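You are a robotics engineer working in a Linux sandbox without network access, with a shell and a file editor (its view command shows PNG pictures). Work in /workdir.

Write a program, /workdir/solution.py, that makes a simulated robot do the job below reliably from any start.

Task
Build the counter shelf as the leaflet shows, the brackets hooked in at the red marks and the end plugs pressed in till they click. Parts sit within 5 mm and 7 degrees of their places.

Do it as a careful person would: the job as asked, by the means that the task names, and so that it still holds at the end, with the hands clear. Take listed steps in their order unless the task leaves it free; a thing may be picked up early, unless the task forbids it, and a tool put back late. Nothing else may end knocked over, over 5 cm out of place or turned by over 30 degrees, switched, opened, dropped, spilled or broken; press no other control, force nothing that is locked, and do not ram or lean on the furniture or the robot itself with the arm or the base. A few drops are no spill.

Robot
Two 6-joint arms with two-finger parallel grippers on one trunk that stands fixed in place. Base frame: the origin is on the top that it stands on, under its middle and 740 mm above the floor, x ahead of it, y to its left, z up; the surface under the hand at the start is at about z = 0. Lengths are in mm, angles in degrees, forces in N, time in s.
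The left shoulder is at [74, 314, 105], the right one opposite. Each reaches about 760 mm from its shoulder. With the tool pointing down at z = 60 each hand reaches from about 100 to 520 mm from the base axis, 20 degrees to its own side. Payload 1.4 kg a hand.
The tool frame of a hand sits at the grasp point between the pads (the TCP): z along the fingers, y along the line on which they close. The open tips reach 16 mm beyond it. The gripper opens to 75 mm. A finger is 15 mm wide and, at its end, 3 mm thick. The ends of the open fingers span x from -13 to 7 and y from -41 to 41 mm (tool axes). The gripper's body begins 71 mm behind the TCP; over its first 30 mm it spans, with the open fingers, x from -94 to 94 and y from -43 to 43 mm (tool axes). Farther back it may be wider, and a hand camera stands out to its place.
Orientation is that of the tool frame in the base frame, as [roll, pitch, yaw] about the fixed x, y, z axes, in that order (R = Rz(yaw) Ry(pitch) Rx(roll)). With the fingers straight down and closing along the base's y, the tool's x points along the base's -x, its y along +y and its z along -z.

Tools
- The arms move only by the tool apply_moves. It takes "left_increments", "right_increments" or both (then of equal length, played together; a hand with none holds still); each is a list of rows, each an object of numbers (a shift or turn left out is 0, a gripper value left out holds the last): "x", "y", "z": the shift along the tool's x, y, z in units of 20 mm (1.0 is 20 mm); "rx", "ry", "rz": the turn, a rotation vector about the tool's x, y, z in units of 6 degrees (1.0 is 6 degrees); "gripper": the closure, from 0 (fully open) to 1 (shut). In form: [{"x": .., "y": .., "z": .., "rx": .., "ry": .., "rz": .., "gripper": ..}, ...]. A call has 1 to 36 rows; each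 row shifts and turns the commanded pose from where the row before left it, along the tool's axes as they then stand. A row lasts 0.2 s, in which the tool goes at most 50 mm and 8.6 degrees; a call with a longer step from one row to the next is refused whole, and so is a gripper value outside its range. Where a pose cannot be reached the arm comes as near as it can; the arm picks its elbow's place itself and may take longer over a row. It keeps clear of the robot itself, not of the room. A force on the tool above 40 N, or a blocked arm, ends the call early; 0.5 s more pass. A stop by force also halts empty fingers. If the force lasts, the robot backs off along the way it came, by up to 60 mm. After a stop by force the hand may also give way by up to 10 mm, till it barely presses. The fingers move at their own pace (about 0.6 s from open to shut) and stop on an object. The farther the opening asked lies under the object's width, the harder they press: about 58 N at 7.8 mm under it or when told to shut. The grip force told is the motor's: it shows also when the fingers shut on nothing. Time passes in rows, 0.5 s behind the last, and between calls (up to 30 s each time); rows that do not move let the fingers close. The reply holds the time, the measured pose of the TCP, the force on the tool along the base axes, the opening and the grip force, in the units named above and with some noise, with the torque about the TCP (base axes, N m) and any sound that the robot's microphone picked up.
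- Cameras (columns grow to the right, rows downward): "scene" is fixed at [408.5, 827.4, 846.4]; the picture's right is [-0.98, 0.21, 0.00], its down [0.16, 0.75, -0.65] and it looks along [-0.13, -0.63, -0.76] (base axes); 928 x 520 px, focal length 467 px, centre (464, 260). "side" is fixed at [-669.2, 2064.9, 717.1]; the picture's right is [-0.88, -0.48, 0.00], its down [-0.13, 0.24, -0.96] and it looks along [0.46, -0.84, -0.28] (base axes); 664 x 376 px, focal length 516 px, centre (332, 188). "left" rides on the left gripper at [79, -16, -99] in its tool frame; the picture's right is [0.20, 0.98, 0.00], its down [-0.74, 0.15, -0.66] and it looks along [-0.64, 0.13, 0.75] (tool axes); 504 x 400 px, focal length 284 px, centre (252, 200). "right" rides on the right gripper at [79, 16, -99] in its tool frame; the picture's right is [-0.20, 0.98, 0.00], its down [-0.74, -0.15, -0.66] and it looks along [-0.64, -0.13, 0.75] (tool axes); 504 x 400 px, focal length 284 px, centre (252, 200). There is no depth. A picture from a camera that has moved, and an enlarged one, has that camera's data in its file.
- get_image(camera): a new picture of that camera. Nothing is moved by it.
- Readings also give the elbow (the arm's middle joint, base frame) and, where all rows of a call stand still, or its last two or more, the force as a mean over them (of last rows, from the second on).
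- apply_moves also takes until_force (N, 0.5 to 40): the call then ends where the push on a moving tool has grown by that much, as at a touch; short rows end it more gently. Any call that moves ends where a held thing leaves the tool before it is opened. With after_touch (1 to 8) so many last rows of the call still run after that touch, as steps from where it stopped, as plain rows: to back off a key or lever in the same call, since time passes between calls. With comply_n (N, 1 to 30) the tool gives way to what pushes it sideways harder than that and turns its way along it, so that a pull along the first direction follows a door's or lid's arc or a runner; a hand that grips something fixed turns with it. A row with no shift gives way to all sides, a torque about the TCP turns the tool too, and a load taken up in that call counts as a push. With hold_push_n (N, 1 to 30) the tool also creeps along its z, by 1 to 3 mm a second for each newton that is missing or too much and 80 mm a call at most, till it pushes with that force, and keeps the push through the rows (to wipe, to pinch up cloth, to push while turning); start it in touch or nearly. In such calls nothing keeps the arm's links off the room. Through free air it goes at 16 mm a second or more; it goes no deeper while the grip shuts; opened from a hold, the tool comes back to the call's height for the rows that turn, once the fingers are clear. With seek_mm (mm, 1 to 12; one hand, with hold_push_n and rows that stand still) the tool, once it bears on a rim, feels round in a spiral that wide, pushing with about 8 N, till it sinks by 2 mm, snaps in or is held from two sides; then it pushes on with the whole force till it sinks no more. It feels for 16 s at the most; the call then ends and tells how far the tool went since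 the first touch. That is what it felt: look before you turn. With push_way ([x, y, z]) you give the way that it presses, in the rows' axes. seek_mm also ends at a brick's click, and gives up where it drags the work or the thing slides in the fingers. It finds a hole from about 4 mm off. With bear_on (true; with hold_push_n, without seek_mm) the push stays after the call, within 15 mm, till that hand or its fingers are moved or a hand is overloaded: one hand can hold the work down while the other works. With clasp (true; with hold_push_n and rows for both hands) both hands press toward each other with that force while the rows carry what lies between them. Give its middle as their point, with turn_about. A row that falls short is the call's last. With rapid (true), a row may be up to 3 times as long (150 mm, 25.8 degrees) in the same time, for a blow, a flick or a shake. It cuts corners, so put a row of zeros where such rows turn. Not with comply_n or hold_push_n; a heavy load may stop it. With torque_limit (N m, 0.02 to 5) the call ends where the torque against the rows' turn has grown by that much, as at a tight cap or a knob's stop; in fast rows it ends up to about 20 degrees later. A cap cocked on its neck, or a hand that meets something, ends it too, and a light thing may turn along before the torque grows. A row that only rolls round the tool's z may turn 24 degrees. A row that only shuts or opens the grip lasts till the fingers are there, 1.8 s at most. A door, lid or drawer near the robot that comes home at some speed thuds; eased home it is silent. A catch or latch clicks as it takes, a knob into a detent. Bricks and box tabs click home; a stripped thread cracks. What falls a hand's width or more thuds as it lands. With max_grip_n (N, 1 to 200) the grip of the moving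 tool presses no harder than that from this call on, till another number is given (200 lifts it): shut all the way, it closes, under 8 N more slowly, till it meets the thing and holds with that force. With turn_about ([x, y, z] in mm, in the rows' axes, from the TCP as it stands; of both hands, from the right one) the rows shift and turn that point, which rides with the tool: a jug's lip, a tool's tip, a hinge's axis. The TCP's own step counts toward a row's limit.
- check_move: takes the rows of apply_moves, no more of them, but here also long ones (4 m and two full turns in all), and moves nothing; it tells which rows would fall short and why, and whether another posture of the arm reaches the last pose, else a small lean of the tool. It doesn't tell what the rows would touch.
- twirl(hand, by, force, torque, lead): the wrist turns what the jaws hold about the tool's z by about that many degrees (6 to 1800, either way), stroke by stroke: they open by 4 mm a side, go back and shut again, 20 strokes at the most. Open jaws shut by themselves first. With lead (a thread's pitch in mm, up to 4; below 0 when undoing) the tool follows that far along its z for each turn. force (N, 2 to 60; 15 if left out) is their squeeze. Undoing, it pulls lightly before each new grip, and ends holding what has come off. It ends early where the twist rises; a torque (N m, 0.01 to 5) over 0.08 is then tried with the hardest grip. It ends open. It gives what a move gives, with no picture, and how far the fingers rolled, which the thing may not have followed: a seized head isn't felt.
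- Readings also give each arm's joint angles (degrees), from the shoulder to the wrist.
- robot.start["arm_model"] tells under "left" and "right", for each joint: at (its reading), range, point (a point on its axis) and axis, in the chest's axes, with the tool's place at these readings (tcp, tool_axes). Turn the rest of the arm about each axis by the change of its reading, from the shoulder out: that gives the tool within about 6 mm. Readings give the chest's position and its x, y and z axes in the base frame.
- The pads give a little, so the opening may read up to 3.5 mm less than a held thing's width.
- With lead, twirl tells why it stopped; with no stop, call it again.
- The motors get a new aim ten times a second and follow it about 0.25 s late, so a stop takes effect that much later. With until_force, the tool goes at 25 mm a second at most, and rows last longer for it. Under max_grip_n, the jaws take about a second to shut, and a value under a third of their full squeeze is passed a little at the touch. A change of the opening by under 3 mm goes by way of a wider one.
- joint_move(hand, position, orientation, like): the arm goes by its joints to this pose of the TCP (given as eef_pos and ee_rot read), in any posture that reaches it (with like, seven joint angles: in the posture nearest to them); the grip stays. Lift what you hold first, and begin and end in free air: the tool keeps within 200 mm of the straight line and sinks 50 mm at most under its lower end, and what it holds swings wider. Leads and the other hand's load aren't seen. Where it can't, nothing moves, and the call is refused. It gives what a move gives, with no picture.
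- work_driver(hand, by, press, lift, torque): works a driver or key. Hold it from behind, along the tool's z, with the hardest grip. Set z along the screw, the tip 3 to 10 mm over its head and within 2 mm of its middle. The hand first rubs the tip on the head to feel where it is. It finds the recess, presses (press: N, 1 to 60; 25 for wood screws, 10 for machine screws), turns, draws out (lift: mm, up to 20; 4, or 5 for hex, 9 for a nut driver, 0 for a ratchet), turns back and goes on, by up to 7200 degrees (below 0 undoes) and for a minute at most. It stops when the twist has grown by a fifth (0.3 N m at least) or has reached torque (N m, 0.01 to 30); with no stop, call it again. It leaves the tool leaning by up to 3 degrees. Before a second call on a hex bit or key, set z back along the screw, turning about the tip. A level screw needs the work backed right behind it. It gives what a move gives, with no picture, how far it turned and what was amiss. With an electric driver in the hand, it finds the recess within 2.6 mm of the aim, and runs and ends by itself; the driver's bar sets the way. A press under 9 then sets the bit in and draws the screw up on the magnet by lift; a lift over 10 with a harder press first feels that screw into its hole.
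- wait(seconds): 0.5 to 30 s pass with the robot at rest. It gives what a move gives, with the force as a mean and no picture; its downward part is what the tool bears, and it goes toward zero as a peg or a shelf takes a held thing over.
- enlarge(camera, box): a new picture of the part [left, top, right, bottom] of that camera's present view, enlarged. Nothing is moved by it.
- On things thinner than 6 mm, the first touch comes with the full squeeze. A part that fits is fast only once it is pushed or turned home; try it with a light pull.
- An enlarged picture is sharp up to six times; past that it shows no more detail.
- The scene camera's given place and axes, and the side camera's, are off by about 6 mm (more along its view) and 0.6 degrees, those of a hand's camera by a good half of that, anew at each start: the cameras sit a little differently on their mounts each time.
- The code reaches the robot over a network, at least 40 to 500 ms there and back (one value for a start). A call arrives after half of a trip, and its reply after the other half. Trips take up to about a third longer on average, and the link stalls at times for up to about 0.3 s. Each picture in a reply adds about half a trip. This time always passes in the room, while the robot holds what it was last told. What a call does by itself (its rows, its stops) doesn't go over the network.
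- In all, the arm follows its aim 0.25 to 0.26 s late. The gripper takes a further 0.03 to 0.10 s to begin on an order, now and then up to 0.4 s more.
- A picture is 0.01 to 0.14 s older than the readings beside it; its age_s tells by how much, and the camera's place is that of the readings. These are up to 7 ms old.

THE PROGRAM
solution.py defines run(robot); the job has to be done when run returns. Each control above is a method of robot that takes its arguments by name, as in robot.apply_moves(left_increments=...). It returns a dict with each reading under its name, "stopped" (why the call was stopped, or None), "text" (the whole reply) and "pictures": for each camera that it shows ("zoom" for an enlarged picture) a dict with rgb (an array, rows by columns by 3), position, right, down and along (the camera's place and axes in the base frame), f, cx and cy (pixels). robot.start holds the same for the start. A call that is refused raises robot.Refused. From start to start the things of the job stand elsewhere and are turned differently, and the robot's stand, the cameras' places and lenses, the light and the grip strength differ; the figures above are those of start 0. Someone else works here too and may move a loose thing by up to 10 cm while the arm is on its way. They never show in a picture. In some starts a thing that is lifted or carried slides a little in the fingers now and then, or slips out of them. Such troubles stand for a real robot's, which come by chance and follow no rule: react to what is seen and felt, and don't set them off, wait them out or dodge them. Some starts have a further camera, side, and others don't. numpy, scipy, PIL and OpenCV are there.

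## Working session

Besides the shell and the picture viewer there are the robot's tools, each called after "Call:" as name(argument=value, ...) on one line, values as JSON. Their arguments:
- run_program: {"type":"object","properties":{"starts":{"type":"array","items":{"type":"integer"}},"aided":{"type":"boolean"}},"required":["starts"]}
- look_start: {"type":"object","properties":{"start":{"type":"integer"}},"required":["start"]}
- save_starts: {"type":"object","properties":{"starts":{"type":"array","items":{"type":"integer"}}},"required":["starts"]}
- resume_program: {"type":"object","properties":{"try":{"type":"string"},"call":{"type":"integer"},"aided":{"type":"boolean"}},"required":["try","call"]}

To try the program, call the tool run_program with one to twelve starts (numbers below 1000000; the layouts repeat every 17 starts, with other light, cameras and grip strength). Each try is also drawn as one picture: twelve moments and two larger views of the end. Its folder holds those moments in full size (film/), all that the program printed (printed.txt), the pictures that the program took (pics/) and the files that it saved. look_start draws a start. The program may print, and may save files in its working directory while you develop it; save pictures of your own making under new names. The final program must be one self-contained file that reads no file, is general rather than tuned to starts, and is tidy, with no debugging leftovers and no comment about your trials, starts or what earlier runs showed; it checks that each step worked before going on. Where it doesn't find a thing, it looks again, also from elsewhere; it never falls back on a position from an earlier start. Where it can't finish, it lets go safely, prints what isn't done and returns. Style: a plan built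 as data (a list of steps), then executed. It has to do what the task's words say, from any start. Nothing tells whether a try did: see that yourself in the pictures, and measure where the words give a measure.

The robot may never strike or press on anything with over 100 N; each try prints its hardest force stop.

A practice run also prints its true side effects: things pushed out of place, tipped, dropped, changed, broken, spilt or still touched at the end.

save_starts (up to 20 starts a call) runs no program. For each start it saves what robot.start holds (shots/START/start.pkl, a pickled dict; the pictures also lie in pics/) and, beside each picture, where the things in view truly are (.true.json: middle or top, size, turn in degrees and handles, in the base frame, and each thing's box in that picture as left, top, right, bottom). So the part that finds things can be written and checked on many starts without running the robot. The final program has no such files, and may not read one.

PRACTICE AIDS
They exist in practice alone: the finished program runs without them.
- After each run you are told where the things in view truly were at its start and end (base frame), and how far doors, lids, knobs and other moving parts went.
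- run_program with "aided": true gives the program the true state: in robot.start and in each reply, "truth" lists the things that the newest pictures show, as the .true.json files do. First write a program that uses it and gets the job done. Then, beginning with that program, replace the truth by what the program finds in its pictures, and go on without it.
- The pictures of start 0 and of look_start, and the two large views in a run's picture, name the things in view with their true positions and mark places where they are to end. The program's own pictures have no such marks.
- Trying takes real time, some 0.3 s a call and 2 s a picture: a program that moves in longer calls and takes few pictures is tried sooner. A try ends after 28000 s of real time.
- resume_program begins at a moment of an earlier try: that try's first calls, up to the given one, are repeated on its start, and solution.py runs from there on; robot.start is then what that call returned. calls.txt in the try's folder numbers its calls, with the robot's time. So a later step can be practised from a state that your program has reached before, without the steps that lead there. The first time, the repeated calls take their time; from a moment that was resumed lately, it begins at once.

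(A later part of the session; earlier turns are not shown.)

```bash
cd /workdir; sed -n '/===== right plug 1/,/===== right plug 4/p' runs/036_start174/log.txt | grep -v " try \|turns" | cut -c1-170 | tail -95; grep -A40 "why LinAlg" runs/036_start174/log.txt | tail -1; grep -B22 "raise LinAlg" runs/036_start174/log.txt | grep -v "~~\|\^^" | cut -c1-170
```

```text
 1416 c1047   pic418 left 0.1s upr0.9 boa0.9 *plu0.6 *plu0.9
 1416 c1048 re-found plug 3 0.58 0.67
 1416 c1048   pic419 right 0.3s *upr0.8 boa1.0 upr0.5 rai0.4 bra0.5 plu1.0 *plu0.6 *plu0.7 *plu0.6
 1416 c1049   pic420 right 0.1s upr0.9 boa1.0 upr0.7 bra0.5 plu1.0 *plu0.9
 1416 c1050   pic421 scene 0.1s upr0.9 boa0.9 rai0.9 bra0.6 plu0.8
 1416 c1050 miss [1.1 2.0 3.2] doubt [0.7 0.2 0.3]
 1421 c1052     mv r 13 lag [0.1 -0.5 1.0 -0.4 -0.1 -0.0] F [-1.8 -0.6 -2.8]
 1421 c1053 re-found plug 3 0.53 0.69
 1421 c1053   pic422 left 0.2s *upr0.7 boa0.9 rai1.0 *plu0.6 *plu0.7 *plu0.7
 1421 c1054 re-found plug 3 0.42 0.87
 1421 c1054   pic423 left 0.1s upr0.9 boa1.0 *plu0.8 *plu0.9
 1421 c1055 re-found plug 3 0.00 0.82
 1421 c1055   pic424 right 0.2s *upr0.6 boa1.0 upr0.6 bra0.8 plu0.7 *plu0.8
 1421 c1056   pic425 right 0.1s upr0.6 boa1.0 upr0.8 plu0.9 *plu0.9
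 1421 c1057   pic426 scene 0.1s upr0.9 boa0.9 rai0.9 bra0.6 plu0.7
 1421 c1057 miss [0.8 1.0 8.9] doubt [0.8 0.2 0.3]
 1421 c1057 FAILED out of the right arm's reach
 1421 c1057    why Barred [''] ['fit_part', 'run', 'prepare', 'line_up', 'hover', 'glide', 'line', 'within_range']
 1427 c1060     mv l 15 lag [-0.8 0.1 -0.9 1.0 -0.4 -1.2] F [0.5 -0.7 1.8]
 1427 c1061   pic427 scene 0.3s *lef0.8 boa0.7 *rig0.6 upr0.7 boa0.7 *pli0.7 rai0.9 rai0.7 bra0.9 bra0.8 plu0.7 plu0.5
 1427 c1062   pic428 left 0.0s  MISS left tray MISS right tray MISS plinth
 1427 c1063   pic429 right 0.2s upr0.8 boa1.0 upr0.7 plu0.8 plu0.7 MISS left tray MISS right tray MISS plinth
 1427 c1063 ===== right plug 2
 1427 c1063 [370.2 -2.7 326.1] 20.00 0.00 ['right']
 1427 c1063 [370.2 -2.7 326.1] 2.12 0.00 ['right', 'right']
 1427 c1063 leg right [2.9 -0.3 17.2] [0.8 0.0 -0.6] [-0.6 0.0 -0.8] 19.30 1.00 18.00 0.00
 1427 c1063 leg right [0.0 1.9 18.4] [0.0 -0.8 -0.6] [0.0 0.6 -0.8] 25.80 0.47 18.00 0.00
 1434 c1065     mv r 19 lag [-0.6 -0.6 -1.1 2.1 1.2 0.6] F [0.6 -1.0 1.2]
 1434 c1066   pic430 right 0.7s lef0.7 boa0.5 rig0.7 upr0.5 boa0.5 pli0.7 bra0.7 bra0.5 bra0.7 *plu0.7 *plu0.7 *plu0.6
 1434 c1066 slid [-1.4 0.1 0.3 0.1 -0.5 0.2]
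 1439 c1068     mv r 16 lag [0.4 0.0 0.2 0.4 -0.2 0.1] F [-0.3 -0.2 -0.5]
 1444 c1070     mv r 21 lag [0.1 0.1 -0.7 0.3 1.1 0.2] F [-1.1 -0.3 2.4]
 1444 c1070 down [1.2 -1.3 -3.2 -0.2 -0.8 -0.2]
 1448 c1073     mv r 14 lag [-0.2 0.1 0.2 -0.2 0.2 -0.2] F [-0.4 -0.7 0.4]
 1448 c1073 back 34.00 [-2.0 -0.3 -0.3 -0.4 0.1 0.2]
 1448 c1074 re-found plug 8 0.51 0.60
 1448 c1074   pic431 right 0.7s lef0.5 boa0.9 rig0.9 upr0.7 boa0.5 pli0.8 bra0.6 bra0.7 *plu0.5 *plu0.6
 1452 c1077     mv r 8 lag [0.1 0.4 0.4 -1.2 -0.2 0.1] F [-0.7 -0.2 -0.8]
 1457 c1079     mv r 21 lag [-0.6 -0.4 -1.0 -1.7 1.6 -2.0] F [0.7 -0.2 0.6]
 1457 c1080   pic432 right 0.8s lef0.5 upr0.7 boa0.7 rig0.8 upr0.6 boa0.8 pli0.7 rai1.0 rai0.9 bra0.7 bra0.7 bra0.5 bra0.5 *plu0.8
 1457 c1080 pre [-8.0 -17.0 19.9 -0.5 0.2 -0.4]
 1457 c1081     mv r 18 lag [4.2 -2.6 -2.7 12.1 0.6 7.3] F [0.7 -0.2 0.6]
 1457 c1082     mv r 18 lag [4.2 -2.6 -2.7 12.1 0.6 7.3] F [0.7 -0.2 0.6]
 1462 c1084     mv r 18 lag [-0.0 0.3 -0.2 0.6 -0.5 -0.2] F [-1.1 0.1 0.4]
 1462 c1085   pic433 right 0.3s upr0.8 boa0.7 rig0.7 upr0.6 boa0.8 pli0.7 rai0.9 rai0.9 bra0.7 bra0.7 bra0.7 bra0.4 *plu0.8
 1462 c1085 pre [0.8 -1.8 0.1 -0.9 -0.6 -0.4]
 1462 c1086     mv r 20 lag [6.5 1.8 -5.1 14.8 -0.8 11.8] F [-1.1 0.1 0.4]
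 1462 c1087     mv r 20 lag [6.5 1.8 -5.1 14.8 -0.8 11.8] F [-1.1 0.1 0.4]
 1467 c1089     mv r 20 lag [-0.1 0.5 -0.2 0.5 -0.6 -0.0] F [-1.2 1.9 0.5]
 1467 c1089 at [-1.8 -0.6 -1.0 -0.0 0.4 0.4]
 1468 c1090 gap 24.80 25.80
 1468 c1091     mv r 16 lag [0.1 4.8 6.7 -10.7 -0.3 0.1] F [-1.8 1.7 0.4]
 1468 c1092     mv r 16 lag [0.1 4.8 6.7 -10.7 -0.3 0.1] F [-1.8 1.7 0.4]
 1469 c1094 REACH apply_moves ["right hand out of reach, approached as far as the arm can: row 1 (row 1: the arm would meet the robot's body; short by 6.0 mm and 0.0 degr
 1469 c1094     mv r 16 lag [0.0 4.5 6.8 -11.1 -0.3 -0.2] F [-1.1 0.5 0.5]
 1469 c1094 lift [0.0 -0.5 39.6 -0.3 0.0 -0.2]
 1469 c1095   pic434 right 0.4s upr0.8 boa0.7 rig0.8 upr0.6 boa0.8 pli0.7 rai1.0 rai0.9 bra0.5 bra0.7 bra0.8 *plu0.8
 1469 c1095 slid [0.1 -0.0 -0.4 0.6 -0.1 0.1]
 1469 c1096     mv r 11 lag [-0.0 3.3 3.8 -6.4 -0.3 0.1] F [-1.1 0.5 0.5]
 1469 c1097     mv r 11 lag [-0.0 3.3 3.8 -6.4 -0.3 0.1] F [-1.1 0.5 0.5]
 1469 c1098     mv r 11 lag [-0.0 3.3 3.8 -6.4 -0.3 0.1] F [-1.1 0.5 0.5]
 1469 c1099     mv r 31 lag [40.0 -34.2 108.4 -51.5 -8.0 30.6] F [-1.1 0.5 0.5]
 1469 c1100     mv r 32 lag [40.0 -34.2 108.4 -51.5 -8.6 30.6] F [-1.1 0.5 0.5]
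 1469 c1101     mv r 29 lag [40.0 -34.2 108.4 -51.5 -8.6 30.6] F [-1.1 0.5 0.5]
 1469 c1101 FAILED right hand would fall short: row 1, 2, 3, 6, 7, 8, 9 (row 1: the arm would meet the robot's body; short by 13.0 mm and 0.0 degrees; another posture of 
 1469 c1101    why Barred [''] ['fit_part', 'run', 'approach', 'go', 'play', 'play']
 1472 c1103   pic435 scene 0.3s *lef0.8 boa0.7 *rig0.5 upr0.7 boa0.7 *pli0.7 rai0.8 rai0.6 bra0.8 bra0.8 plu0.8
 1472 c1104   pic436 left 0.0s  MISS left tray MISS right tray MISS plinth
 1472 c1105   pic437 right 0.5s upr0.8 boa0.7 *rig0.7 upr0.6 boa0.8 *pli0.7 rai1.0 rai0.9 bra0.5 bra0.7 bra0.8 plu0.7 MISS left tray
 1472 c1105 ===== right plug 3
 1472 c1105 [135.5 -74.5 12.8] 1.84 0.00 ['right']
 1472 c1105 leg right [0.2 0.0 19.1] [0.0 -0.8 -0.6] [-0.0 0.6 -0.8] 25.30 1.00 18.00 0.00
 1472 c1106     mv r 13 lag [-1.8 8.0 0.5 -10.5 -0.1 -3.1] F [-2.3 0.8 -0.6]
 1472 c1107     mv r 13 lag [-1.8 8.0 0.5 -10.5 -0.1 -3.1] F [-2.3 0.8 -0.6]
 1477 c1109     mv r 13 lag [-0.4 4.5 5.3 -15.8 -2.2 -0.7] F [0.3 1.0 4.8]
 1477 c1110     mv r 36 lag [41.5 -38.0 113.9 -57.2 -11.1 33.2] F [0.3 1.0 4.8]
 1480 c1112 STOPPED apply_moves stopped in row 7 (right hand): the force on the tool passed its limit at 46 N (the readings are from after the stop); the commanded pose i
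 1480 c1112     mv r 34 lag [41.0 -37.9 113.8 -59.5 -9.0 29.6] F [-1.7 0.9 3.4]
 1480 c1112 FAILED stopped in row 7 (right hand): the force on the tool passed its limit at 46 N (the readings are from after the stop); the commanded pose is now the mea
 1480 c1112    why Failed [''] ['fit_part', 'run', 'approach', 'go', 'play', 'play']
 1485 c1115     mv r 16 lag [-0.1 0.4 0.9 -0.5 -0.1 0.5] F [-1.3 -0.1 -2.0]
 1492 c1117     mv r 29 lag [-0.3 -1.2 -0.9 2.2 -1.5 0.3] F [-0.4 0.2 2.0]
 1493 c1119   pic438 right 0.3s rig0.8 *plu0.7 *plu0.7 *plu0.7
 1493 c1119 slid [0.0 0.2 0.0 -0.3 0.0 0.2]
 1497 c1121     mv r 16 lag [-0.0 -0.0 0.0 1.1 0.2 -0.1] F [0.4 -0.1 0.3]
 1502 c1123     mv r 21 lag [-0.2 -0.5 -0.4 0.2 0.3 -0.2] F [0.0 0.5 0.9]
 1502 c1123 down [0.2 0.9 -1.7 0.1 0.1 0.0]
 1506 c1126     mv r 14 lag [-0.2 0.4 0.1 -0.9 0.4 -0.4] F [0.9 -0.4 -0.6]
 1506 c1126 back 34.00 [-3.9 1.5 -2.4 0.4 1.2 -0.3]
 1506 c1127   pic439 right 0.3s rig0.9 *plu0.7 *plu0.7 *plu0.7
 1510 c1129     mv r 13 lag [0.4 0.5 1.2 -1.8 1.4 -0.9] F [1.0 -0.4 -1.9]
 1510 c1130   pic440 scene 0.3s *lef0.8 boa0.7 *rig0.5 upr0.7 boa0.7 *pli0.7 rai0.9 rai0.5 bra0.8 bra0.8 plu0.8 plu0.7
 1510 c1131   pic441 left 0.0s  MISS left tray MISS right tray MISS plinth
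 1510 c1132   pic442 right 0.0s  MISS left tray MISS right tray MISS plinth
 1510 c1132 ===== right plug 4
    ~~~~~~~~~~~~^^^^^^^^^
    return [b for eye in self.eyes for b in self.world.look(eye, bodies, self.spots())]
  File "/workdir/src/g_world.py", line 195, in look
    seen += self.digest(eye, self.view(eye, spot, width), unsure)
  File "solution.py", line 53, in digest
    SEEN.clear();t=time.process_time();seen=_dig(self,eye,view,wanted,*a,**k);overlay(view,SEEN)
  File "/workdir/src/g_world.py", line 158, in digest
    outlines = belief.fit(view, known, scene, wide=wide)
  File "solution.py", line 45, in fit
    o=_fit(self,view,bodies,*a,**k);SEEN.extend(o);return o
  File "/workdir/src/d_vision.py", line 443, in fit
    for state in self.guesses(rough, count + 3 * wide, tries * (1 + 2 * wide), wide) if rough else []:
  File "/workdir/src/d_vision.py", line 404, in guesses
    _, size, axes = np.linalg.svd(J.reshape(-1, len(root)) / np.sqrt(len(J)), full_matrices=False)
    u, s, vh = gufunc(a, signature=signature)
    raise LinAlgError("SVD did not converge")
```

```bash
cd /workdir; sed -n '/===== right plug 1/,/c1047/p' runs/036_start174/log.txt | grep -v " try \|turns" | cut -c1-130 | tail -62; echo ......; sed -n '/===== right plug 4/,/why LinAlg/p' runs/036_start174/log.txt | grep -v " try \|turns" | cut -c1-130 | tail -50; sed -n 372,433p src/d_vision.py
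```

```text
 1324 c983     mv r 8 lag [-0.6 0.2 1.6 1.3 1.4 -0.9] F [0.0 -2.4 -1.3]
 1324 c984   pic399 right 0.3s rig0.8 pli0.5
 1324 c984 SURVEY rounds 2 missing [] cpu 5.25
 1332 c986     mv r 17 lag [-0.5 -1.0 1.7 1.4 2.0 1.1] F [0.6 0.5 -1.2]
 1332 c986 [130.9 -216.9 12.0] 2.82 1.03 ['right', 'right']
 1332 c986 leg right [0.0 5.1 17.6] [0.0 -0.3 -0.9] [0.0 -0.9 0.3] 25.80 0.66 14.00 10.00
 1335 c988     mv r 1 lag [-0.2 -0.2 0.0 0.2 0.1 -0.6] F [0.5 -0.3 0.3]
 1343 c991     mv r 30 lag [0.2 -0.9 -0.7 -1.9 -1.1 0.8] F [0.0 -0.5 1.0]
 1343 c992   pic400 right 0.2s rig0.7 *plu0.9
 1343 c992 pre [-9.3 15.4 6.4 0.2 0.2 0.3]
 1347 c994     mv r 16 lag [0.1 0.6 -0.2 -0.0 0.1 0.2] F [-0.7 0.4 -0.8]
 1347 c995   pic401 right 0.1s rig0.6 *plu0.9
 1347 c995 pre [-1.0 1.4 -0.0 -0.2 0.4 0.0]
 1352 c997     mv r 20 lag [0.1 0.2 -0.2 0.4 -0.0 -0.0] F [-0.1 -0.3 0.3]
 1352 c997 at [-0.0 0.7 -1.6 0.2 -0.0 -0.1]
 1353 c998 gap 26.40 25.80
 1357 c1000     mv r 16 lag [0.1 0.4 0.1 -1.0 0.0 0.0] F [0.4 0.4 -0.4]
 1357 c1000 lift [-1.5 -2.5 3.0 -0.6 0.4 -0.0]
 1357 c1001   pic402 right 0.2s rig0.7 *plu0.9
 1357 c1001 slid [-0.0 0.3 0.4 -0.9 -0.1 0.2]
 1357 c1001 leg right [-0.9 0.0 18.4] [0.8 0.0 -0.6] [-0.6 0.0 -0.8] 19.80 0.48 18.00 0.00
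 1361 c1003     mv r 16 lag [-0.4 -0.9 1.0 0.4 -0.7 1.4] F [0.2 -1.5 -0.1]
 1361 c1004   pic403 right 0.2s rig0.7 pli0.4 *plu0.9
 1361 c1004 slid [-0.0 -0.3 0.5 -1.0 -0.1 0.1]
 1365 c1006     mv r 18 lag [-0.1 0.4 -0.0 0.1 -0.2 0.1] F [-0.4 0.1 -0.6]
 1370 c1008     mv r 22 lag [-0.2 0.4 -0.2 1.5 -0.5 0.1] F [0.3 -0.7 1.7]
 1370 c1008 down [-0.8 2.5 -1.9 0.8 0.1 0.2]
 1375 c1011     mv r 14 lag [-0.3 0.5 -0.1 -0.7 -0.2 0.0] F [0.3 -0.6 -0.1]
 1375 c1011 back 34.00 [-2.5 -2.8 1.8 -0.8 0.2 0.3]
 1375 c1012   pic404 right 0.3s rig0.7 pli0.4 MISS plug
 1379 c1015     mv r 9 lag [0.1 0.8 0.1 -0.6 0.1 0.3] F [0.2 0.0 -1.2]
 1384 c1017     mv r 25 lag [-0.8 1.1 -0.6 0.4 -1.6 -1.7] F [-0.4 1.6 0.2]
 1384 c1018   pic405 right 0.7s upr1.0 boa0.9 rig0.8 upr0.7 boa0.8 pli0.7 rai1.0 rai0.9 bra0.7 bra0.4 *plu0.8
 1384 c1018 pre [-5.1 -2.7 12.6 -0.5 -0.1 3.1]
 1389 c1020     mv r 15 lag [-0.3 0.5 0.1 -0.1 -0.2 0.2] F [-1.0 -0.4 1.0]
 1389 c1021   pic406 right 0.3s upr0.5 boa0.9 rig0.7 upr0.6 boa0.8 pli0.7 rai1.0 rai0.9 bra0.6 bra0.6 *plu0.8
 1389 c1021 pre [1.3 0.6 -1.1 -0.1 -0.5 -1.5]
 1394 c1023     mv r 20 lag [0.2 0.8 0.0 0.1 -0.4 0.2] F [-0.5 -0.3 -0.9]
 1394 c1023 at [0.6 -0.5 0.4 0.3 0.4 -0.4]
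 1395 c1024 gap 18.80 19.80
 1399 c1026     mv r 16 lag [0.1 0.3 0.6 -1.1 -0.4 0.4] F [-0.5 -0.2 0.2]
 1399 c1026 lift [0.3 -2.2 1.3 -1.1 0.0 0.0]
 1399 c1027   pic407 right 0.7s upr0.6 boa0.9 rig0.8 upr0.7 boa0.9 pli0.7 rai1.0 rai0.8 bra0.6 bra0.6 *plu0.6 *plu0.7 *plu0.6
 1399 c1027 slid [1.3 0.1 -0.3 0.1 0.8 -0.0]
 1404 c1029     mv r 17 lag [0.6 -3.8 6.1 -4.5 -2.0 1.8] F [-2.1 -1.0 -2.7]
 1404 c1031   pic408 right 0.5s lef0.4 upr0.7 boa1.0 upr0.7 plu0.7 *plu0.9
 1404 c1031 slid [-0.3 0.0 0.3 -0.0 0.1 -0.1]
 1404 c1032   pic409 right 0.2s *upr0.7 boa1.0 upr0.7 plu0.7 *plu0.8
 1404 c1033   pic410 right 0.1s lef0.6 upr0.8 boa1.0 upr0.7 plu0.9 *plu0.8
 1404 c1034   pic411 scene 0.3s upr0.9 boa0.9 rai0.9 bra0.7 plu0.9
 1404 c1034 first [0.3 17.1 15.3] doubt [0.7 0.2 0.3]
 1410 c1036     mv l 15 lag [-0.2 -0.9 1.3 1.0 1.8 0.6] F [-1.4 1.0 -3.4]
 1410 c1036 watcher True
 1410 c1037   pic412 left 0.4s *upr0.7 boa0.9 rai1.0 *plu0.6 *plu0.7 *plu0.7
 1410 c1038   pic413 left 0.1s upr0.9 boa1.0 *plu0.9
 1410 c1039   pic414 right 0.2s *upr0.5 boa0.9 upr0.5 plu0.8 *plu0.8
 1410 c1040   pic415 right 0.2s lef0.6 upr0.6 boa1.0 plu0.7 *plu0.9
 1410 c1041   pic416 scene 0.1s upr0.8 boa0.9 rai0.9 bra0.6 plu0.6
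 1410 c1043 in hand [10.0 6.9 6.9 1.5 2.5 7.8 1.6]
 1416 c1045     mv r 19 lag [0.0 0.8 0.3 0.9 0.2 -0.3] F [-0.4 -0.3 -0.7]
 1416 c1046   pic417 left 0.2s *upr0.6 boa0.9 rai1.0 *plu0.6
 1416 c1047 re-found plug 3 0.58 0.86
......
 1605 c1188   pic456 right 0.3s upr0.8 boa1.0 *plu0.8
 1605 c1188 slid [-0.2 -0.1 -0.0 -0.0 -0.8 -0.1]
 1605 c1189   pic457 right 0.8s *upr0.8 boa1.0 *plu0.8 *upr0.8 boa1.0 *upr0.8 boa0.9 *upr0.8 boa0.9
 1605 c1190   pic458 right 0.1s upr0.9 boa1.0 *plu0.9
 1605 c1191   pic459 scene 0.3s upr0.9 boa0.9 rai0.9 bra0.6 plu0.9
 1605 c1191 first [0.3 42.4 2.8] doubt [0.7 0.2 0.3]
 1611 c1193     mv l 14 lag [0.6 0.4 -0.9 2.1 1.1 1.4] F [0.2 -0.4 0.9]
 1612 c1194 watcher True
 1612 c1195   pic460 left 0.5s *upr0.6 boa0.9 upr0.7 boa1.0 rai1.0 bra0.9 plu0.9 *plu0.7 *plu0.7 *plu0.7
 1612 c1196   pic461 left 0.1s upr0.9 boa1.0 rai1.0 *plu0.9
 1612 c1197   pic462 right 0.9s *upr0.8 boa0.9 *plu0.7 *plu0.8 *plu0.8 *upr0.8 boa1.0 *upr0.8 boa1.0 *upr0.8 boa1.0
 1612 c1198   pic463 right 0.1s upr0.9 boa1.0 *plu0.9
 1612 c1199   pic464 scene 0.1s upr0.9 boa0.9 rai0.9 bra0.6 plu0.9
 1612 c1201 in hand [11.4 8.9 9.1 1.3 1.1 8.7 8.7]
 1620 c1203     mv r 26 lag [-0.2 -0.2 0.7 -0.2 0.2 -0.2] F [-3.5 -0.4 -2.9]
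 1620 c1204   pic465 left 0.3s *upr0.6 boa0.9 upr0.8 boa1.0 rai1.0 bra0.8 plu1.0 *plu0.6 *plu0.6 *plu0.6
 1620 c1205 re-found plug 3 0.00 0.94
 1620 c1205   pic466 left 0.2s upr0.9 boa0.9 rai1.0 *plu0.9
 1620 c1206 re-found plug 3 0.00 0.76
 1620 c1206   pic467 right 0.2s *upr0.4 boa0.9 *plu0.8
 1620 c1207   pic468 right 0.1s lef0.5 boa0.9 upr0.5 rai0.4 bra0.4 *plu0.9
 1620 c1208   pic469 scene 0.1s upr0.9 boa0.9 rai1.0 bra0.6
 1620 c1208 miss [1.4 1.7 3.6] doubt [0.9 0.3 0.7]
 1625 c1210     mv r 13 lag [-0.2 1.8 -2.2 0.6 0.2 -0.4] F [2.0 0.4 1.9]
 1625 c1211 re-found plug 3 0.00 0.62
 1625 c1211   pic470 left 0.3s *upr0.6 boa0.9 upr0.7 boa0.9 rai1.0 bra1.0 plu1.0 *plu0.6 *plu0.6
 1625 c1212 re-found plug 3 0.56 0.91
 1625 c1212   pic471 left 0.2s upr0.9 boa1.0 rai1.0 *plu0.5 *plu0.9
 1625 c1213 re-found plug 3 0.00 0.74
 1625 c1213   pic472 right 0.9s *plu0.7 *plu0.8 MISS upright
 1625 c1214   pic473 right 0.5s upr0.4 upr0.6 *plu0.7 *plu0.7 *plu0.7
 1625 c1215   pic474 scene 0.1s upr0.9 boa0.9 rai1.0 bra0.6 plu0.6
 1625 c1215 miss [0.8 6.1 3.7] doubt [0.9 0.2 0.5]
 1632 c1217     mv r 18 lag [-0.2 0.1 0.2 1.0 0.0 -0.6] F [1.1 0.0 0.9]
 1632 c1217 miss [4.0 4.1 2.4] doubt [1.3 0.9 0.9]
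 1636 c1219     mv r 19 lag [-0.1 0.6 0.3 1.0 0.1 -0.3] F [0.7 -0.2 0.6]
 1636 c1220   pic475 left 0.3s *upr0.6 boa0.9 upr0.7 boa0.9 rai1.0 bra0.9 plu1.0 *plu0.6
 1636 c1221 re-found plug 3 0.52 0.86
 1636 c1221   pic476 left 0.2s upr0.9 boa1.0 rai1.0 *plu0.6 *plu0.9
 1636 c1222   pic477 right 0.1s *upr0.8 boa1.0 upr0.5 bra0.5 plu0.7 *plu0.8
 1636 c1223   pic478 right 0.1s upr0.9 boa1.0 upr0.7 rai0.5 bra0.5 plu0.9 *plu0.9
 1636 c1224   pic479 scene 0.1s upr0.8 boa0.9 rai1.0 bra0.6 plu0.6
 1636 c1224 miss [1.1 0.5 4.7] doubt [0.3 0.2 0.2]
 1643 c1226     mv r 23 lag [-0.3 1.3 -0.2 1.2 0.4 -0.2] F [0.5 0.5 0.4]
 1643 c1226 miss [0.6 1.0 4.5] doubt [1.0 0.8 0.8]
 1647 c1228     mv r 19 lag [-0.4 0.9 -1.0 1.0 0.4 -0.5] F [-0.8 0.2 -1.9]
 1647 c1229   pic480 left 0.3s *upr0.6 boa0.9 upr0.7 boa0.9 rai1.0 bra1.0 plu1.0 *plu0.7 *plu0.7 *plu0.6
 1647 c1230   pic481 left 0.1s upr0.9 boa1.0 rai1.0 *plu0.9
 1647 c1231   pic482 right 0.3s *upr0.8 boa1.0 upr0.6 boa1.0 plu0.9 *plu0.7 *plu0.7 *plu0.7
 1647 c1232    why LinAlgError [''] ['<genexpr>', 'do_step', 'do_step', 'fit_part', 'run', 'prepare', 'line_up', 'look', 'look', '
    def solve(self, start, state, outlines, slacks):
        """Moves the bodies till the outlines lie on their edges. Gives the state and how unlikely it was."""
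        prior = start[1]
        for slack in slacks:
            info, pull = np.zeros_like(prior), np.zeros(len(prior))
            for outline in outlines:
                S = self.screws(outline.body, outline.view.camera)
                H, g = outline.evidence(slack)
                info, pull = info + S.T @ H @ S, pull + S.T @ g
            gain = np.linalg.inv(np.eye(len(prior)) + info @ prior)
            stress = gain @ (pull + info @ state)
            state, cov = prior @ stress, prior @ gain
            self.restore((start[0], (cov + cov.T) / 2), state)
        return state, float(stress @ state)

    def guesses(self, outlines, count, tries, wide):
        """The best few distinct states from a search, coarse to fine, through what is still in doubt.

        A wide search goes farther, and isn't made where so little shows that it would fit anywhere.
        """
        view = outlines[0].view
        root = np.linalg.cholesky(self.cov + 1e-6 * np.eye(len(self.cov))) * (1 + wide)
        lines = [o.lines() for o in outlines]
        skins = [apply(o.body.pose, o.skin) for o in outlines]
        pixels = np.vstack([line[1] for line in lines] + [view.project(s)[0] for s in skins])
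        S = [self.screws(o.body, view.camera) @ root for o in outlines]
        J = np.vstack([view.flow(p) @ s for p, s in zip([line[0] for line in lines] + skins, S * 2)])
        normals = np.vstack([line[2] for line in lines])
        layer = np.round(np.arctan2(normals[:, 1], normals[:, 0]) * BINS / np.pi).astype(int) % BINS
        weight = np.concatenate([o.weight * np.where(o.crease, 0.6, 1) for o in outlines])
        colour = np.concatenate([o.colour for o in outlines])
        n = len(layer)
        _, size, axes = np.linalg.svd(J.reshape(-1, len(root)) / np.sqrt(len(J)), full_matrices=False)
        size, axes = size[:7][size[:7] > 0.7], axes[:7][size[:7] > 0.7]
        if not len(size) or size[0] < 1.5:
            return [np.zeros(len(root))]
        if wide and weight[view.shows(pixels[:n])].sum() < 3 * np.log(np.maximum(1, size / 3)).sum():
            return []
        moves = (J @ axes.T).reshape(-1, len(size)).T.astype(np.float32)
        weight = (weight / weight.sum()).astype(np.float32)
        tint = np.where(colour >= RED, 3, 1).astype(np.float32)
        reach = 2.0
        while np.prod(np.maximum(1, 3.5 * size / reach)) > tries:
            reach *= 1.15
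        tries = int(min(tries, 300 + 30 * np.prod(np.maximum(1, size))))
        trial = np.vstack([np.zeros(len(size)), 1.25 * RANDOM.standard_normal((tries, len(size)))])
        while True:
            score = -0.004 * (trial ** 2).sum(1)
            for k in range(0, len(trial), 1000):
                at = (trial[k:k + 1000].astype(np.float32) @ moves).reshape(-1, len(pixels), 2) + pixels.astype(np.float32)
                score[k:k + 1000] += view.agreement(at[:, :n], layer, weight, at[:, n:], colour, tint, reach)
            order = np.argsort(-score)[:600]
            last = reach <= 2
            kept = trial[order[:1]]
            for candidate in trial[order]:
                if len(kept) < (count if last else 24) and norm((kept - candidate) * size).min() > (6 if last else 0.8 * reach):
                    kept = np.vstack([kept, candidate])
            if last:
                return [root @ axes.T @ k for k in kept]
            noise = RANDOM.standard_normal((len(kept), tries // 64, len(size))) * np.minimum(0.5 * reach / size, 0.6)
            trial = np.vstack([kept, (kept[:, None] + noise).reshape(-1, len(size))])
            reach *= 0.68
```

```bash
cd /workdir && wc -l src/*.py && grep -n "svd" src/*.py && cat src/k_plan.py
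```

```text
   118 src/a_math.py
   109 src/b_shapes.py
   123 src/c_parts.py
   458 src/d_vision.py
   187 src/e_arm.py
   353 src/f_motion.py
   252 src/g_world.py
   598 src/g_xsurvey.py
   360 src/h_grasps.py
   403 src/i_skills.py
   158 src/j_plinth.py
   177 src/k_plan.py
  3296 total
src/d_vision.py:404:        _, size, axes = np.linalg.svd(J.reshape(-1, len(root)) / np.sqrt(len(J)), full_matrices=False)
# ---------------------------------------------------------------------------
# The plan
# ---------------------------------------------------------------------------

def in_the_way(world, part):
    """Whether a long part lies so close to another loose one that it had better go first."""
    others = [b for b in world.things if b.name in ("bracket", "board", "rail") and b.name != part.name and not world.is_built(b)]
    return part.name in ("board", "rail") and bool(others) and clearance(shell(part.shape), part.pose, solids(others), 30.0)[0] < 26


def choose(world, step, place, built):
    """The best trip to a place for any of the loose parts."""
    world.set_wall()
    parts = [b for b in world.find(step.kind) if b not in built.values()]
    there = [b for b in parts if clearance(bulk(b.shape), place, solids([b]))[0] < 0]
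    parts = sorted([b for b in parts if world.holder(b)] or there or parts, key=lambda b: norm(b.middle - place[:3, 3]) - 1000 * in_the_way(world, b))
    best = Trip(np.inf, np.inf, parts[RANDOM.integers(len(parts))])
    for margin in (11, 5, 0):
        if best.cost > ASIDE - 2:
            world.set_guard(margin)
            for part in parts:
                if best.cost > 1:
                    trip = Journey(world, part, place).best()
                    note(part.middle, trip.cost, trip.taking, [leg.arm.name for leg in trip.legs])
                    best = min(best, trip._replace(cost=trip.cost - 1.5 * in_the_way(world, part)), key=lambda t: t[:2])
    return best


def fetch(world, trip):
    """Gets a part into the hand that is to fit it, and gives whether it lies there as planned.

    A part that is hard to take is first drawn into the open, and one that can't be brought to its place is set aside.
    """
    part = trip.part
    drawing = trip.taking > 1.9 + 0.25 * world.setbacks and Drags(world, part).best(trip.taking - 0.7)
    if drawing:
        drag(part, *drawing)
    if drawing or not trip.legs:
        raise Lost(part)
    for leg in trip.legs:
        world.mishaps.append(leg)
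        planned = take(leg, part)
        world.mishaps.pop()
        if not planned:
            return False
    if trip.place is None:
        set_aside(leg.arm)
        raise Lost(part)
    return True


def fit_part(world, step, built):
    """Brings a part to its place and puts it in, unless one sits there already."""
    supports = [built[name] for name in step.on]
    place = site(step, supports)
    for part in world.find(step.kind):
        if not world.holder(part) and is_seated(part, place) and (world.clicked or step.kind != "plug"):
            world.belief.attach(part, bearer(supports))
            built[step.name] = part
            return
    trip = choose(world, step, place, built)
    if not fetch(world, trip):
        return
    leg = trip.legs[-1]
    world.mishaps.append(leg)
    fitting = Fitting(leg.arm, step, supports, trip.place)
    fitting.run()
    if step.kind == "plug" and not any(fitting.press() for _ in range(3)):
        world.belief.attach(trip.part, None)
        raise Lost(trip.part)
    built[step.name] = trip.part
    for arm in (leg.arm.other, leg.arm):
        park(arm)


# on: the steps whose parts bear this one; offset: its place from them; spots: what to watch, from its place
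Step = collections.namedtuple("Step", "name action kind on offset spots", defaults=[(), None, None])
FOOT, HOOKS, STEM = grid(0, 0, 56), grid(0, -5, -15), grid(0, 0, 5)
ENDS, PEGS = grid((-SOCKET_X, SOCKET_X), -10, 5), grid((-PEG_X, PEG_X), 0, 4)
PLAN = [
    Step("plinth", set_plinth, "plinth"),
    Step("left upright", fit_part, "upright", ["plinth"], (-SOCKET_X, SOCKET_Y, PLINTH_TOP), FOOT),
    Step("right upright", fit_part, "upright", ["plinth"], (SOCKET_X, SOCKET_Y, PLINTH_TOP), FOOT),
    Step("lower left bracket", fit_part, "bracket", ["left upright"], (0, -10, 102), HOOKS),
    Step("lower right bracket", fit_part, "bracket", ["right upright"], (0, -10, 102), HOOKS),
    Step("lower board", fit_part, "board", ["lower left bracket", "lower right bracket"], (0, -50, 0), ENDS),
    Step("lower rail", fit_part, "rail", ["lower board"], (0, HOLE_Y, BOARD), PEGS),
    Step("upper left bracket", fit_part, "bracket", ["left upright"], (0, -10, 230), HOOKS),
    Step("upper right bracket", fit_part, "bracket", ["right upright"], (0, -10, 230), HOOKS),
    Step("upper board", fit_part, "board", ["upper left bracket", "upper right bracket"], (0, -50, 0), ENDS),
    Step("upper rail", fit_part, "rail", ["upper board"], (0, HOLE_Y, BOARD), PEGS),
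    Step("left plug", fit_part, "plug", ["left upright"], (0, 0, 280), STEM),
    Step("right plug", fit_part, "plug", ["right upright"], (0, 0, 280), STEM),
]
ATTEMPTS, SETBACKS = 30, 14


def get_ready(world):
    """Lifts the hands clear, and finds how their cameras sit."""
    for arm in world.arms:
        world.play({arm: arm.paced([arm.q, arm.posture(shift(z=45) @ arm.hand.pose)])})
        found = world.find_fingers(arm)
        park(arm)
        arm.realign()
        if not found:
            world.find_fingers(arm)


def recover(world, lost=(), clear=()):
    """After a mishap: puts down held parts of the kinds to clear and takes free hands away. Gives the parts to seek."""
    lost = list(lost)

    def attempt(action, *arguments):
        try:
            action(*arguments)
        except Failed:
            pass
        except Lost as loss:
            lost.extend(loss.args)

    attempt(lambda: world.call("wait", seconds=0.5))
    for arm in world.arms:
        if arm.held and arm.held.name in clear:
            lost.append(arm.held)
            attempt(set_aside, arm)
    for arm in world.arms:
        if arm.shut and not arm.held:
            attempt(let_go, arm)
    lost = [b for b in world.things if b in lost and not world.holder(b) and not world.is_built(b)]
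    for arm in world.arms * 2:
        if not arm.held:
            attempt(park, arm)
    fixtures = [b for b in world.things if b.name in FIXTURES[:3] and b not in lost]
    for eye in (world, *world.arms):
        attempt(world.look, eye, fixtures)
    for part in lost:
        if part in world.things:
            world.remove(part)
    world.lost += lost
    return lost


def do_step(world, step, built):
    """Tries a step till it is done. Gives whether it is."""
    lost, vain, world.setbacks, world.mishaps, world.clicked = [], 0, 0, [], False
    for attempt in range(ATTEMPTS):
        note("=====", step.name, attempt)
        try:
            if lost or all(b in built.values() for b in world.find(step.kind)):
                Survey(world, vain * bool(built)).complete()
                lost = []
                for arm in world.arms:
                    park(arm)
            if all(b in built.values() for b in world.find(step.kind)):
                vain, world.setbacks = vain + 1, world.setbacks + 2
                raise Failed(f"no {step.kind} is to be seen")
            step.action(world, step, built)
        except (Failed, Lost) as failure:
            note("FAILED", failure)
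            world.setbacks += 1
            lost = recover(world, failure.args if isinstance(failure, Lost) else (), ("upright", "rail", "plug") * (world.setbacks % 4 == 0))
        if step.name in built or world.setbacks >= SETBACKS:
            break
    return step.name in built


def run(robot):
    world, built = World(robot), {}
    try:
        get_ready(world)
        all(do_step(world, step, built) for step in PLAN)
    except Failed as failure:
        print("Stopped:", failure)
    finally:
        recover(world, clear=PARTS)
        undone = [step.name for step in PLAN if step.name not in built]
        print("Not done: " + ", ".join(undone) + "." if undone else "The shelf is built.")
```

```bash
cd /workdir && cat dev/build.py dev/mk.py dev/h.py && grep "=====\|SURVEY\|why\|drag\|Error\|STOPPED\|feel" runs/036_start177/log.txt | cut -c1-150 | head -70
```

```text
import glob
def text(): return ''.join(open(f).read().rstrip('\n')+'\n\n\n' for f in sorted(glob.glob('/workdir/src/[a-y]_*.py'))).rstrip('\n')+'\n'
if __name__=='__main__': open('/workdir/dev/prog.py','w').write(text())
# writes a self-contained solution.py: the program plus the logging harness
import glob,sys
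h=open('/workdir/dev/h.py').read();l=open('/workdir/dev/lib.py').read()
src={f:open(f).read() for f in sorted(glob.glob('/workdir/src/[a-y]_*.py'))}
a=h.index('for _f in sorted');b=h.index('\n',a)
h=h[:a]+'_SRC='+repr(src)+"\nfor _f,_t in _SRC.items(): exec(compile(_t,_f,'exec'),prog.__dict__)"+h[b:]
a=h.index("_l=open(");b=h.index('\n',a)
h=h[:a]+l[l.index('np.set_print'):l.index('def load')]+l[l.index('def draw'):l.index('def sheet')]+h[b:]
h=h.replace("    if first: compare(S.world)\n","");a=h.index('def compare');b=h.index('_comp=');h=h[:a]+h[b:]
a=h.index('def restore(path');b=h.index('_step=');h=h[:a]+h[b:]
a=h.index('def resume(');b=h.index('def main');h=h[:a]+h[b:]
h=h.replace("ST.get('cap',3000)","ST.get('cap',3600)")
open('/workdir/solution.py','w').write(h)
# dev harness: builds prog from src, logs to log.txt, saves overlays and checkpoints
import os
os.environ['OMP_NUM_THREADS']='1'
import sys,json,pickle,time,glob,traceback,types
prog=types.ModuleType('prog');sys.modules['prog']=prog
for _f in sorted(glob.glob('/workdir/src/[a-y]_*.py')): exec(compile(open(_f).read(),_f,'exec'),prog.__dict__)
globals().update({k:v for k,v in prog.__dict__.items() if not k.startswith('__')})
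cv2.setNumThreads(1)
_l=open('/workdir/dev/lib.py').read();exec(_l[_l.index('np.set_print'):])
START=int(os.getcwd().split('start')[-1]) if 'start' in os.getcwd() else 0
LOG=open('log.txt','a',buffering=1);TXT=open('text.txt','a',buffering=1);TRU=open('truth.txt','a',buffering=1);ST=dict(calls=0,clock=0,pic=0,cpu=time.process_time())
def fmt(w):
    if isinstance(w,(float,np.floating)): return f'{w:.2f}'
    if isinstance(w,np.ndarray): return '['+' '.join(f'{v:.1f}' for v in w.ravel())+']'
    return str(w)
def note(*w): print(f"{ST['clock']:5.0f} c{ST['calls']}",*map(fmt,w),file=LOG)
prog.note=note;Body.strayed=False
class Proxy:
    def __init__(s,r): s.r=r;s.start=r.start;s.Refused=r.Refused;s.last=r.start
    def __getattr__(s,n):
        def f(**k):
            if ST['clock']>ST.get('cap',3000): raise TimeoutError('cap')
            ST['calls']+=1;r=getattr(s.r,n)(**k);ST['clock']=r.get('clock',ST['clock']);s.last=r
            print(ST['calls'],n,r['text'].replace('\n',' | '),file=TXT)
            if 'out of reach' in r['text'] or (n=='check_move' and 'short' in r['text'] and not globals().get('re')): note('REACH',n,[l[:200] for l in r['text'].split('\n') if 'reach' in l or 'short' in l])
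            if 'truth' in r: print(ST['calls'],json.dumps([(t['name'],t.get('centre'),t.get('yaw'),t.get('tilt')) for t in r['truth']]),file=TRU)
            if r.get('stopped'): note('STOPPED',n,r['stopped'])
            for ln in r['text'].split('\n'):
                if any(w in ln.lower() for w in('click','thud','sound','crack')): note('SOUND',ln[:150])
            return r
        return f
_fit=Belief.fit;SEEN=[]
def fit(self,view,bodies,*a,**k):
    o=_fit(self,view,bodies,*a,**k);SEEN.extend(o);return o
Belief.fit=fit
def overlay(view,outl,tag=''):
    ST['pic']+=1;im=draw(view,outl);os.makedirs('o',exist_ok=True)
    cv2.imwrite(f"o/{ST['pic']:03}r.jpg",view.rgb[:,:,::-1].astype(np.uint8),[1,96]);pickle.dump(dict(f=view.f,c=view.centre,C=view.camera.pose,b=[(o.body.name,o.body.pose) for o in outl]),open(f"o/{ST['pic']:03}.pkl",'wb'))
    cv2.putText(im,f"{ST['pic']} {view.camera.name} {tag}",(4,14),0,.5,(255,255,0),1);cv2.imwrite(f"o/{ST['pic']:03}.jpg",im[:,:,::-1],[1,90])
_dig=World.digest
def digest(self,eye,view,wanted=(),*a,**k):
    SEEN.clear();t=time.process_time();seen=_dig(self,eye,view,wanted,*a,**k);overlay(view,SEEN)
    note(f"  pic{ST['pic']}",view.camera.name,f'{time.process_time()-t:.1f}s',' '.join(f"{'*' if o.body in wanted else ''}{o.body.name[:3]}{support([o]):.1f}" for o in SEEN),*['MISS '+b.name for b in wanted if b not in seen])
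    return seen
World.digest=digest
_play=World.play;REC=[]
def play(self,aims,**k):
    try: _play(self,aims,**k)
    finally:
        for a,x in aims.items():
            REC.append((ST['calls'],a.name,a.held and a.held.name,bool(k.get('rapid')),x[-1],a.motors,a.force,a.held and a.held.local))
            note('    mv',a.name[0],len(x),'lag',a.motors-x[-1],'F',a.force)
World.play=play
NAMED={**{('S',k):v for k,v in SHAPES.items()},**{('F',k):v for k,v in FINGERS.items()},('P',0):PALM};IDS={id(v):k for k,v in NAMED.items()}
def save(name,*state):
    class P(pickle.Pickler):
        def persistent_id(s,o): return ('R',0) if isinstance(o,Proxy) else IDS.get(id(o))
    P(open(f'ck_{name}.pkl','wb')).dump((dict(ST),state));note('CHECKPOINT',name,'cpu',time.process_time()-ST['cpu'])
def restore(path,robot):
    class U(pickle.Unpickler):
        def persistent_load(s,k): return robot if k==('R',0) else NAMED[k]
    st,state=U(open(path,'rb')).load();st.pop('cpu');ST.update(st);return state
_step=prog.do_step
def do_step(W,step,built):
    save(PLAN.index(step),W,built);return _step(W,step,built)
prog.do_step=do_step
_rec=prog.recover
def recover(W,*a,**k):
    e=sys.exc_info()[1]
    if e: note('   why',type(e).__name__,[getattr(x,'name','') for x in e.args],[f.name for f in traceback.extract_tb(e.__traceback__)][1:])
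    return _rec(W,*a,**k)
prog.recover=recover
def compare(W):
    tb=truth_bodies(json.load(open(f'/workdir/shots/truth{START%17}.json')));out=[]
    for b in W.things:
        o=min([t for t in tb if t.name==b.name] or [b],key=lambda t:norm(t.middle-b.middle))
        out.append(f"{b.name[:3]}{norm(o.middle-b.middle):.0f}/{min(norm(rotvec(inv(o.pose@turn(z=a))@b.pose)) for a in (PARTS[b.name].turns if b.name in PARTS else (0,))):.0f}")
    note('COMPARE',*out)
_comp=Survey.complete
def complete(S,*a,**k):
    t=time.process_time();first=not S.world.things;r=_comp(S,*a,**k);note('SURVEY rounds',S.round+1,'missing',S.missing(),'cpu',time.process_time()-t)
    if first: compare(S.world)
    return r
Survey.complete=complete
def resume(robot,path):
    W,built=restore(path,robot)
    try: all(do_step(W,s,built) for s in PLAN if s.name not in built)
    finally: recover(W,clear=PARTS)
def main(robot): prog.run(robot)
def run(robot):
    try: main(Proxy(robot))
    except Exception: note(traceback.format_exc())
    import resource
    pickle.dump(REC,open('rec.pkl','wb'));note('END cpu',time.process_time()-ST['cpu'],'MB',resource.getrusage(0).ru_maxrss//1024)
   25 c16 ===== plinth 0
  320 c95 SURVEY rounds 10 missing ['bracket', 'plug'] cpu 237.79
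  439 c147 ===== left upright 0
  523 c210    why Lost ['upright'] ['fit_part', 'run', 'release']
  535 c218 ===== left upright 1
  796 c285 SURVEY rounds 9 missing [] cpu 208.38
  918 c344 feel [-0.8 0.7 -0.1 0.6 -0.8 -0.4] [-0.1 0.2 -1.1]
 1032 c422 ===== right upright 0
 1154 c493 feel [-0.4 -1.0 5.8 0.2 -1.3 0.2] [2.1 0.2 -2.0]
 1184 c515 ===== lower left bracket 0
 1356 c656 feel [-3.0 0.3 -0.4 -0.3 0.6 -0.4] [-1.1 -0.8 0.1]
 1448 c740    why Failed [''] ['fit_part', 'run']
 1455 c746 ===== lower left bracket 1
 1646 c935    why Failed [''] ['fit_part', 'run']
 1654 c941 ===== lower left bracket 2
 1694 c969 feel [-6.8 0.5 -2.8 -0.0 1.0 -0.8] [0.3 0.1 -1.3]
 1749 c1016 feel [-6.5 0.6 -2.1 -0.1 1.4 -1.0] [1.3 -0.9 -0.9]
 1797 c1057 feel [-2.2 0.7 -2.9 -0.4 1.0 -0.4] [0.3 -1.0 -1.5]
 1835 c1091 ===== lower right bracket 0
 1929 c1170 ===== lower board 0
 1997 c1220    why Barred [''] ['fit_part', 'run', 'prepare', 'line_up', 'hover', 'glide', 'line', 'within_range']
 2009 c1226 ===== lower board 1
 2066 c1258 ===== lower board 2
 2319 c1498    why Failed [''] ['fit_part', 'run']
 2324 c1504 ===== lower board 3
 2400 c1574 ===== lower rail 0
 2400 c1574 drag left [0.6 0.4 -0.7] [426.9 434.8 32.6] [0.0 -0.0 -0.0] [-193.3 135.4 0.0]
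 2442 c1590    why Lost ['rail'] ['fit_part', 'fetch']
 2446 c1596 ===== lower rail 1
 2475 c1614 SURVEY rounds 3 missing [] cpu 13.66
 2510 c1631 ===== lower rail 2
 2562 c1680 ===== upper left bracket 0
 2639 c1740 ===== upper right bracket 0
 2639 c1740 drag left [0.3 -0.4 -0.8] [520.5 234.1 19.7] [0.0 -0.0 -0.0] [-25.5 25.5 0.0]
 2665 c1754    why Lost ['bracket'] ['fit_part', 'fetch']
 2670 c1760 ===== upper right bracket 1
 2815 c1798 SURVEY rounds 8 missing [] cpu 125.67
 2852 c1802    why Lost ['bracket'] ['fit_part', 'fetch']
 2867 c1806 ===== upper right bracket 2
 3029 c1851 SURVEY rounds 7 missing [] cpu 104.33
 3058 c1855    why Lost ['bracket'] ['fit_part', 'fetch']
 3071 c1859 ===== upper right bracket 3
 3146 c1887 SURVEY rounds 5 missing [] cpu 57.79
 3172 c1891    why Lost ['bracket'] ['fit_part', 'fetch']
 3183 c1895 ===== upper right bracket 4
 3222 c1913 SURVEY rounds 3 missing [] cpu 24.81
 3245 c1917    why Lost ['bracket'] ['fit_part', 'fetch']
 3258 c1921 ===== upper right bracket 5
 3316 c1941 SURVEY rounds 4 missing [] cpu 32.40
 3345 c1951    why Lost ['bracket'] ['fit_part', 'fetch', 'take', 'pick', 'reach_for']
 3350 c1957 ===== upper right bracket 6
 3362 c1965 SURVEY rounds 2 missing [] cpu 10.53
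 3375 c1967 drag left [0.4 0.6 -0.7] [503.0 476.0 39.0] [0.0 -0.0 -0.0] [-23.9 2.1 0.0]
 3400 c1981    why Lost ['bracket'] ['fit_part', 'fetch']
 3413 c1989 ===== upper right bracket 7
 3522 c2025 SURVEY rounds 6 missing [] cpu 74.81
 3551 c2029 drag left [0.3 0.5 -0.8] [459.8 480.4 26.6] [0.0 -0.0 0.0] [-111.6 9.8 0.0]
 3580 c2042    why Lost ['bracket'] ['fit_part', 'fetch']
 3589 c2050 ===== upper right bracket 8
 3601 c2057    why TimeoutError [''] ['<genexpr>', 'do_step', 'do_step', 'complete', 'complete', 'look_from_near', 'shoot', 'view', 'call', 'f']
    t=time.process_time();first=not S.world.things;r=_comp(S,*a,**k);note('SURVEY rounds',S.round+1,'missing',S.missing(),'cpu',time.process_time()-t)
    if ST['clock']>ST.get('cap',3600): raise TimeoutError('cap')
TimeoutError: cap
    if ST['clock']>ST.get('cap',3600): raise TimeoutError('cap')
TimeoutError: cap
```

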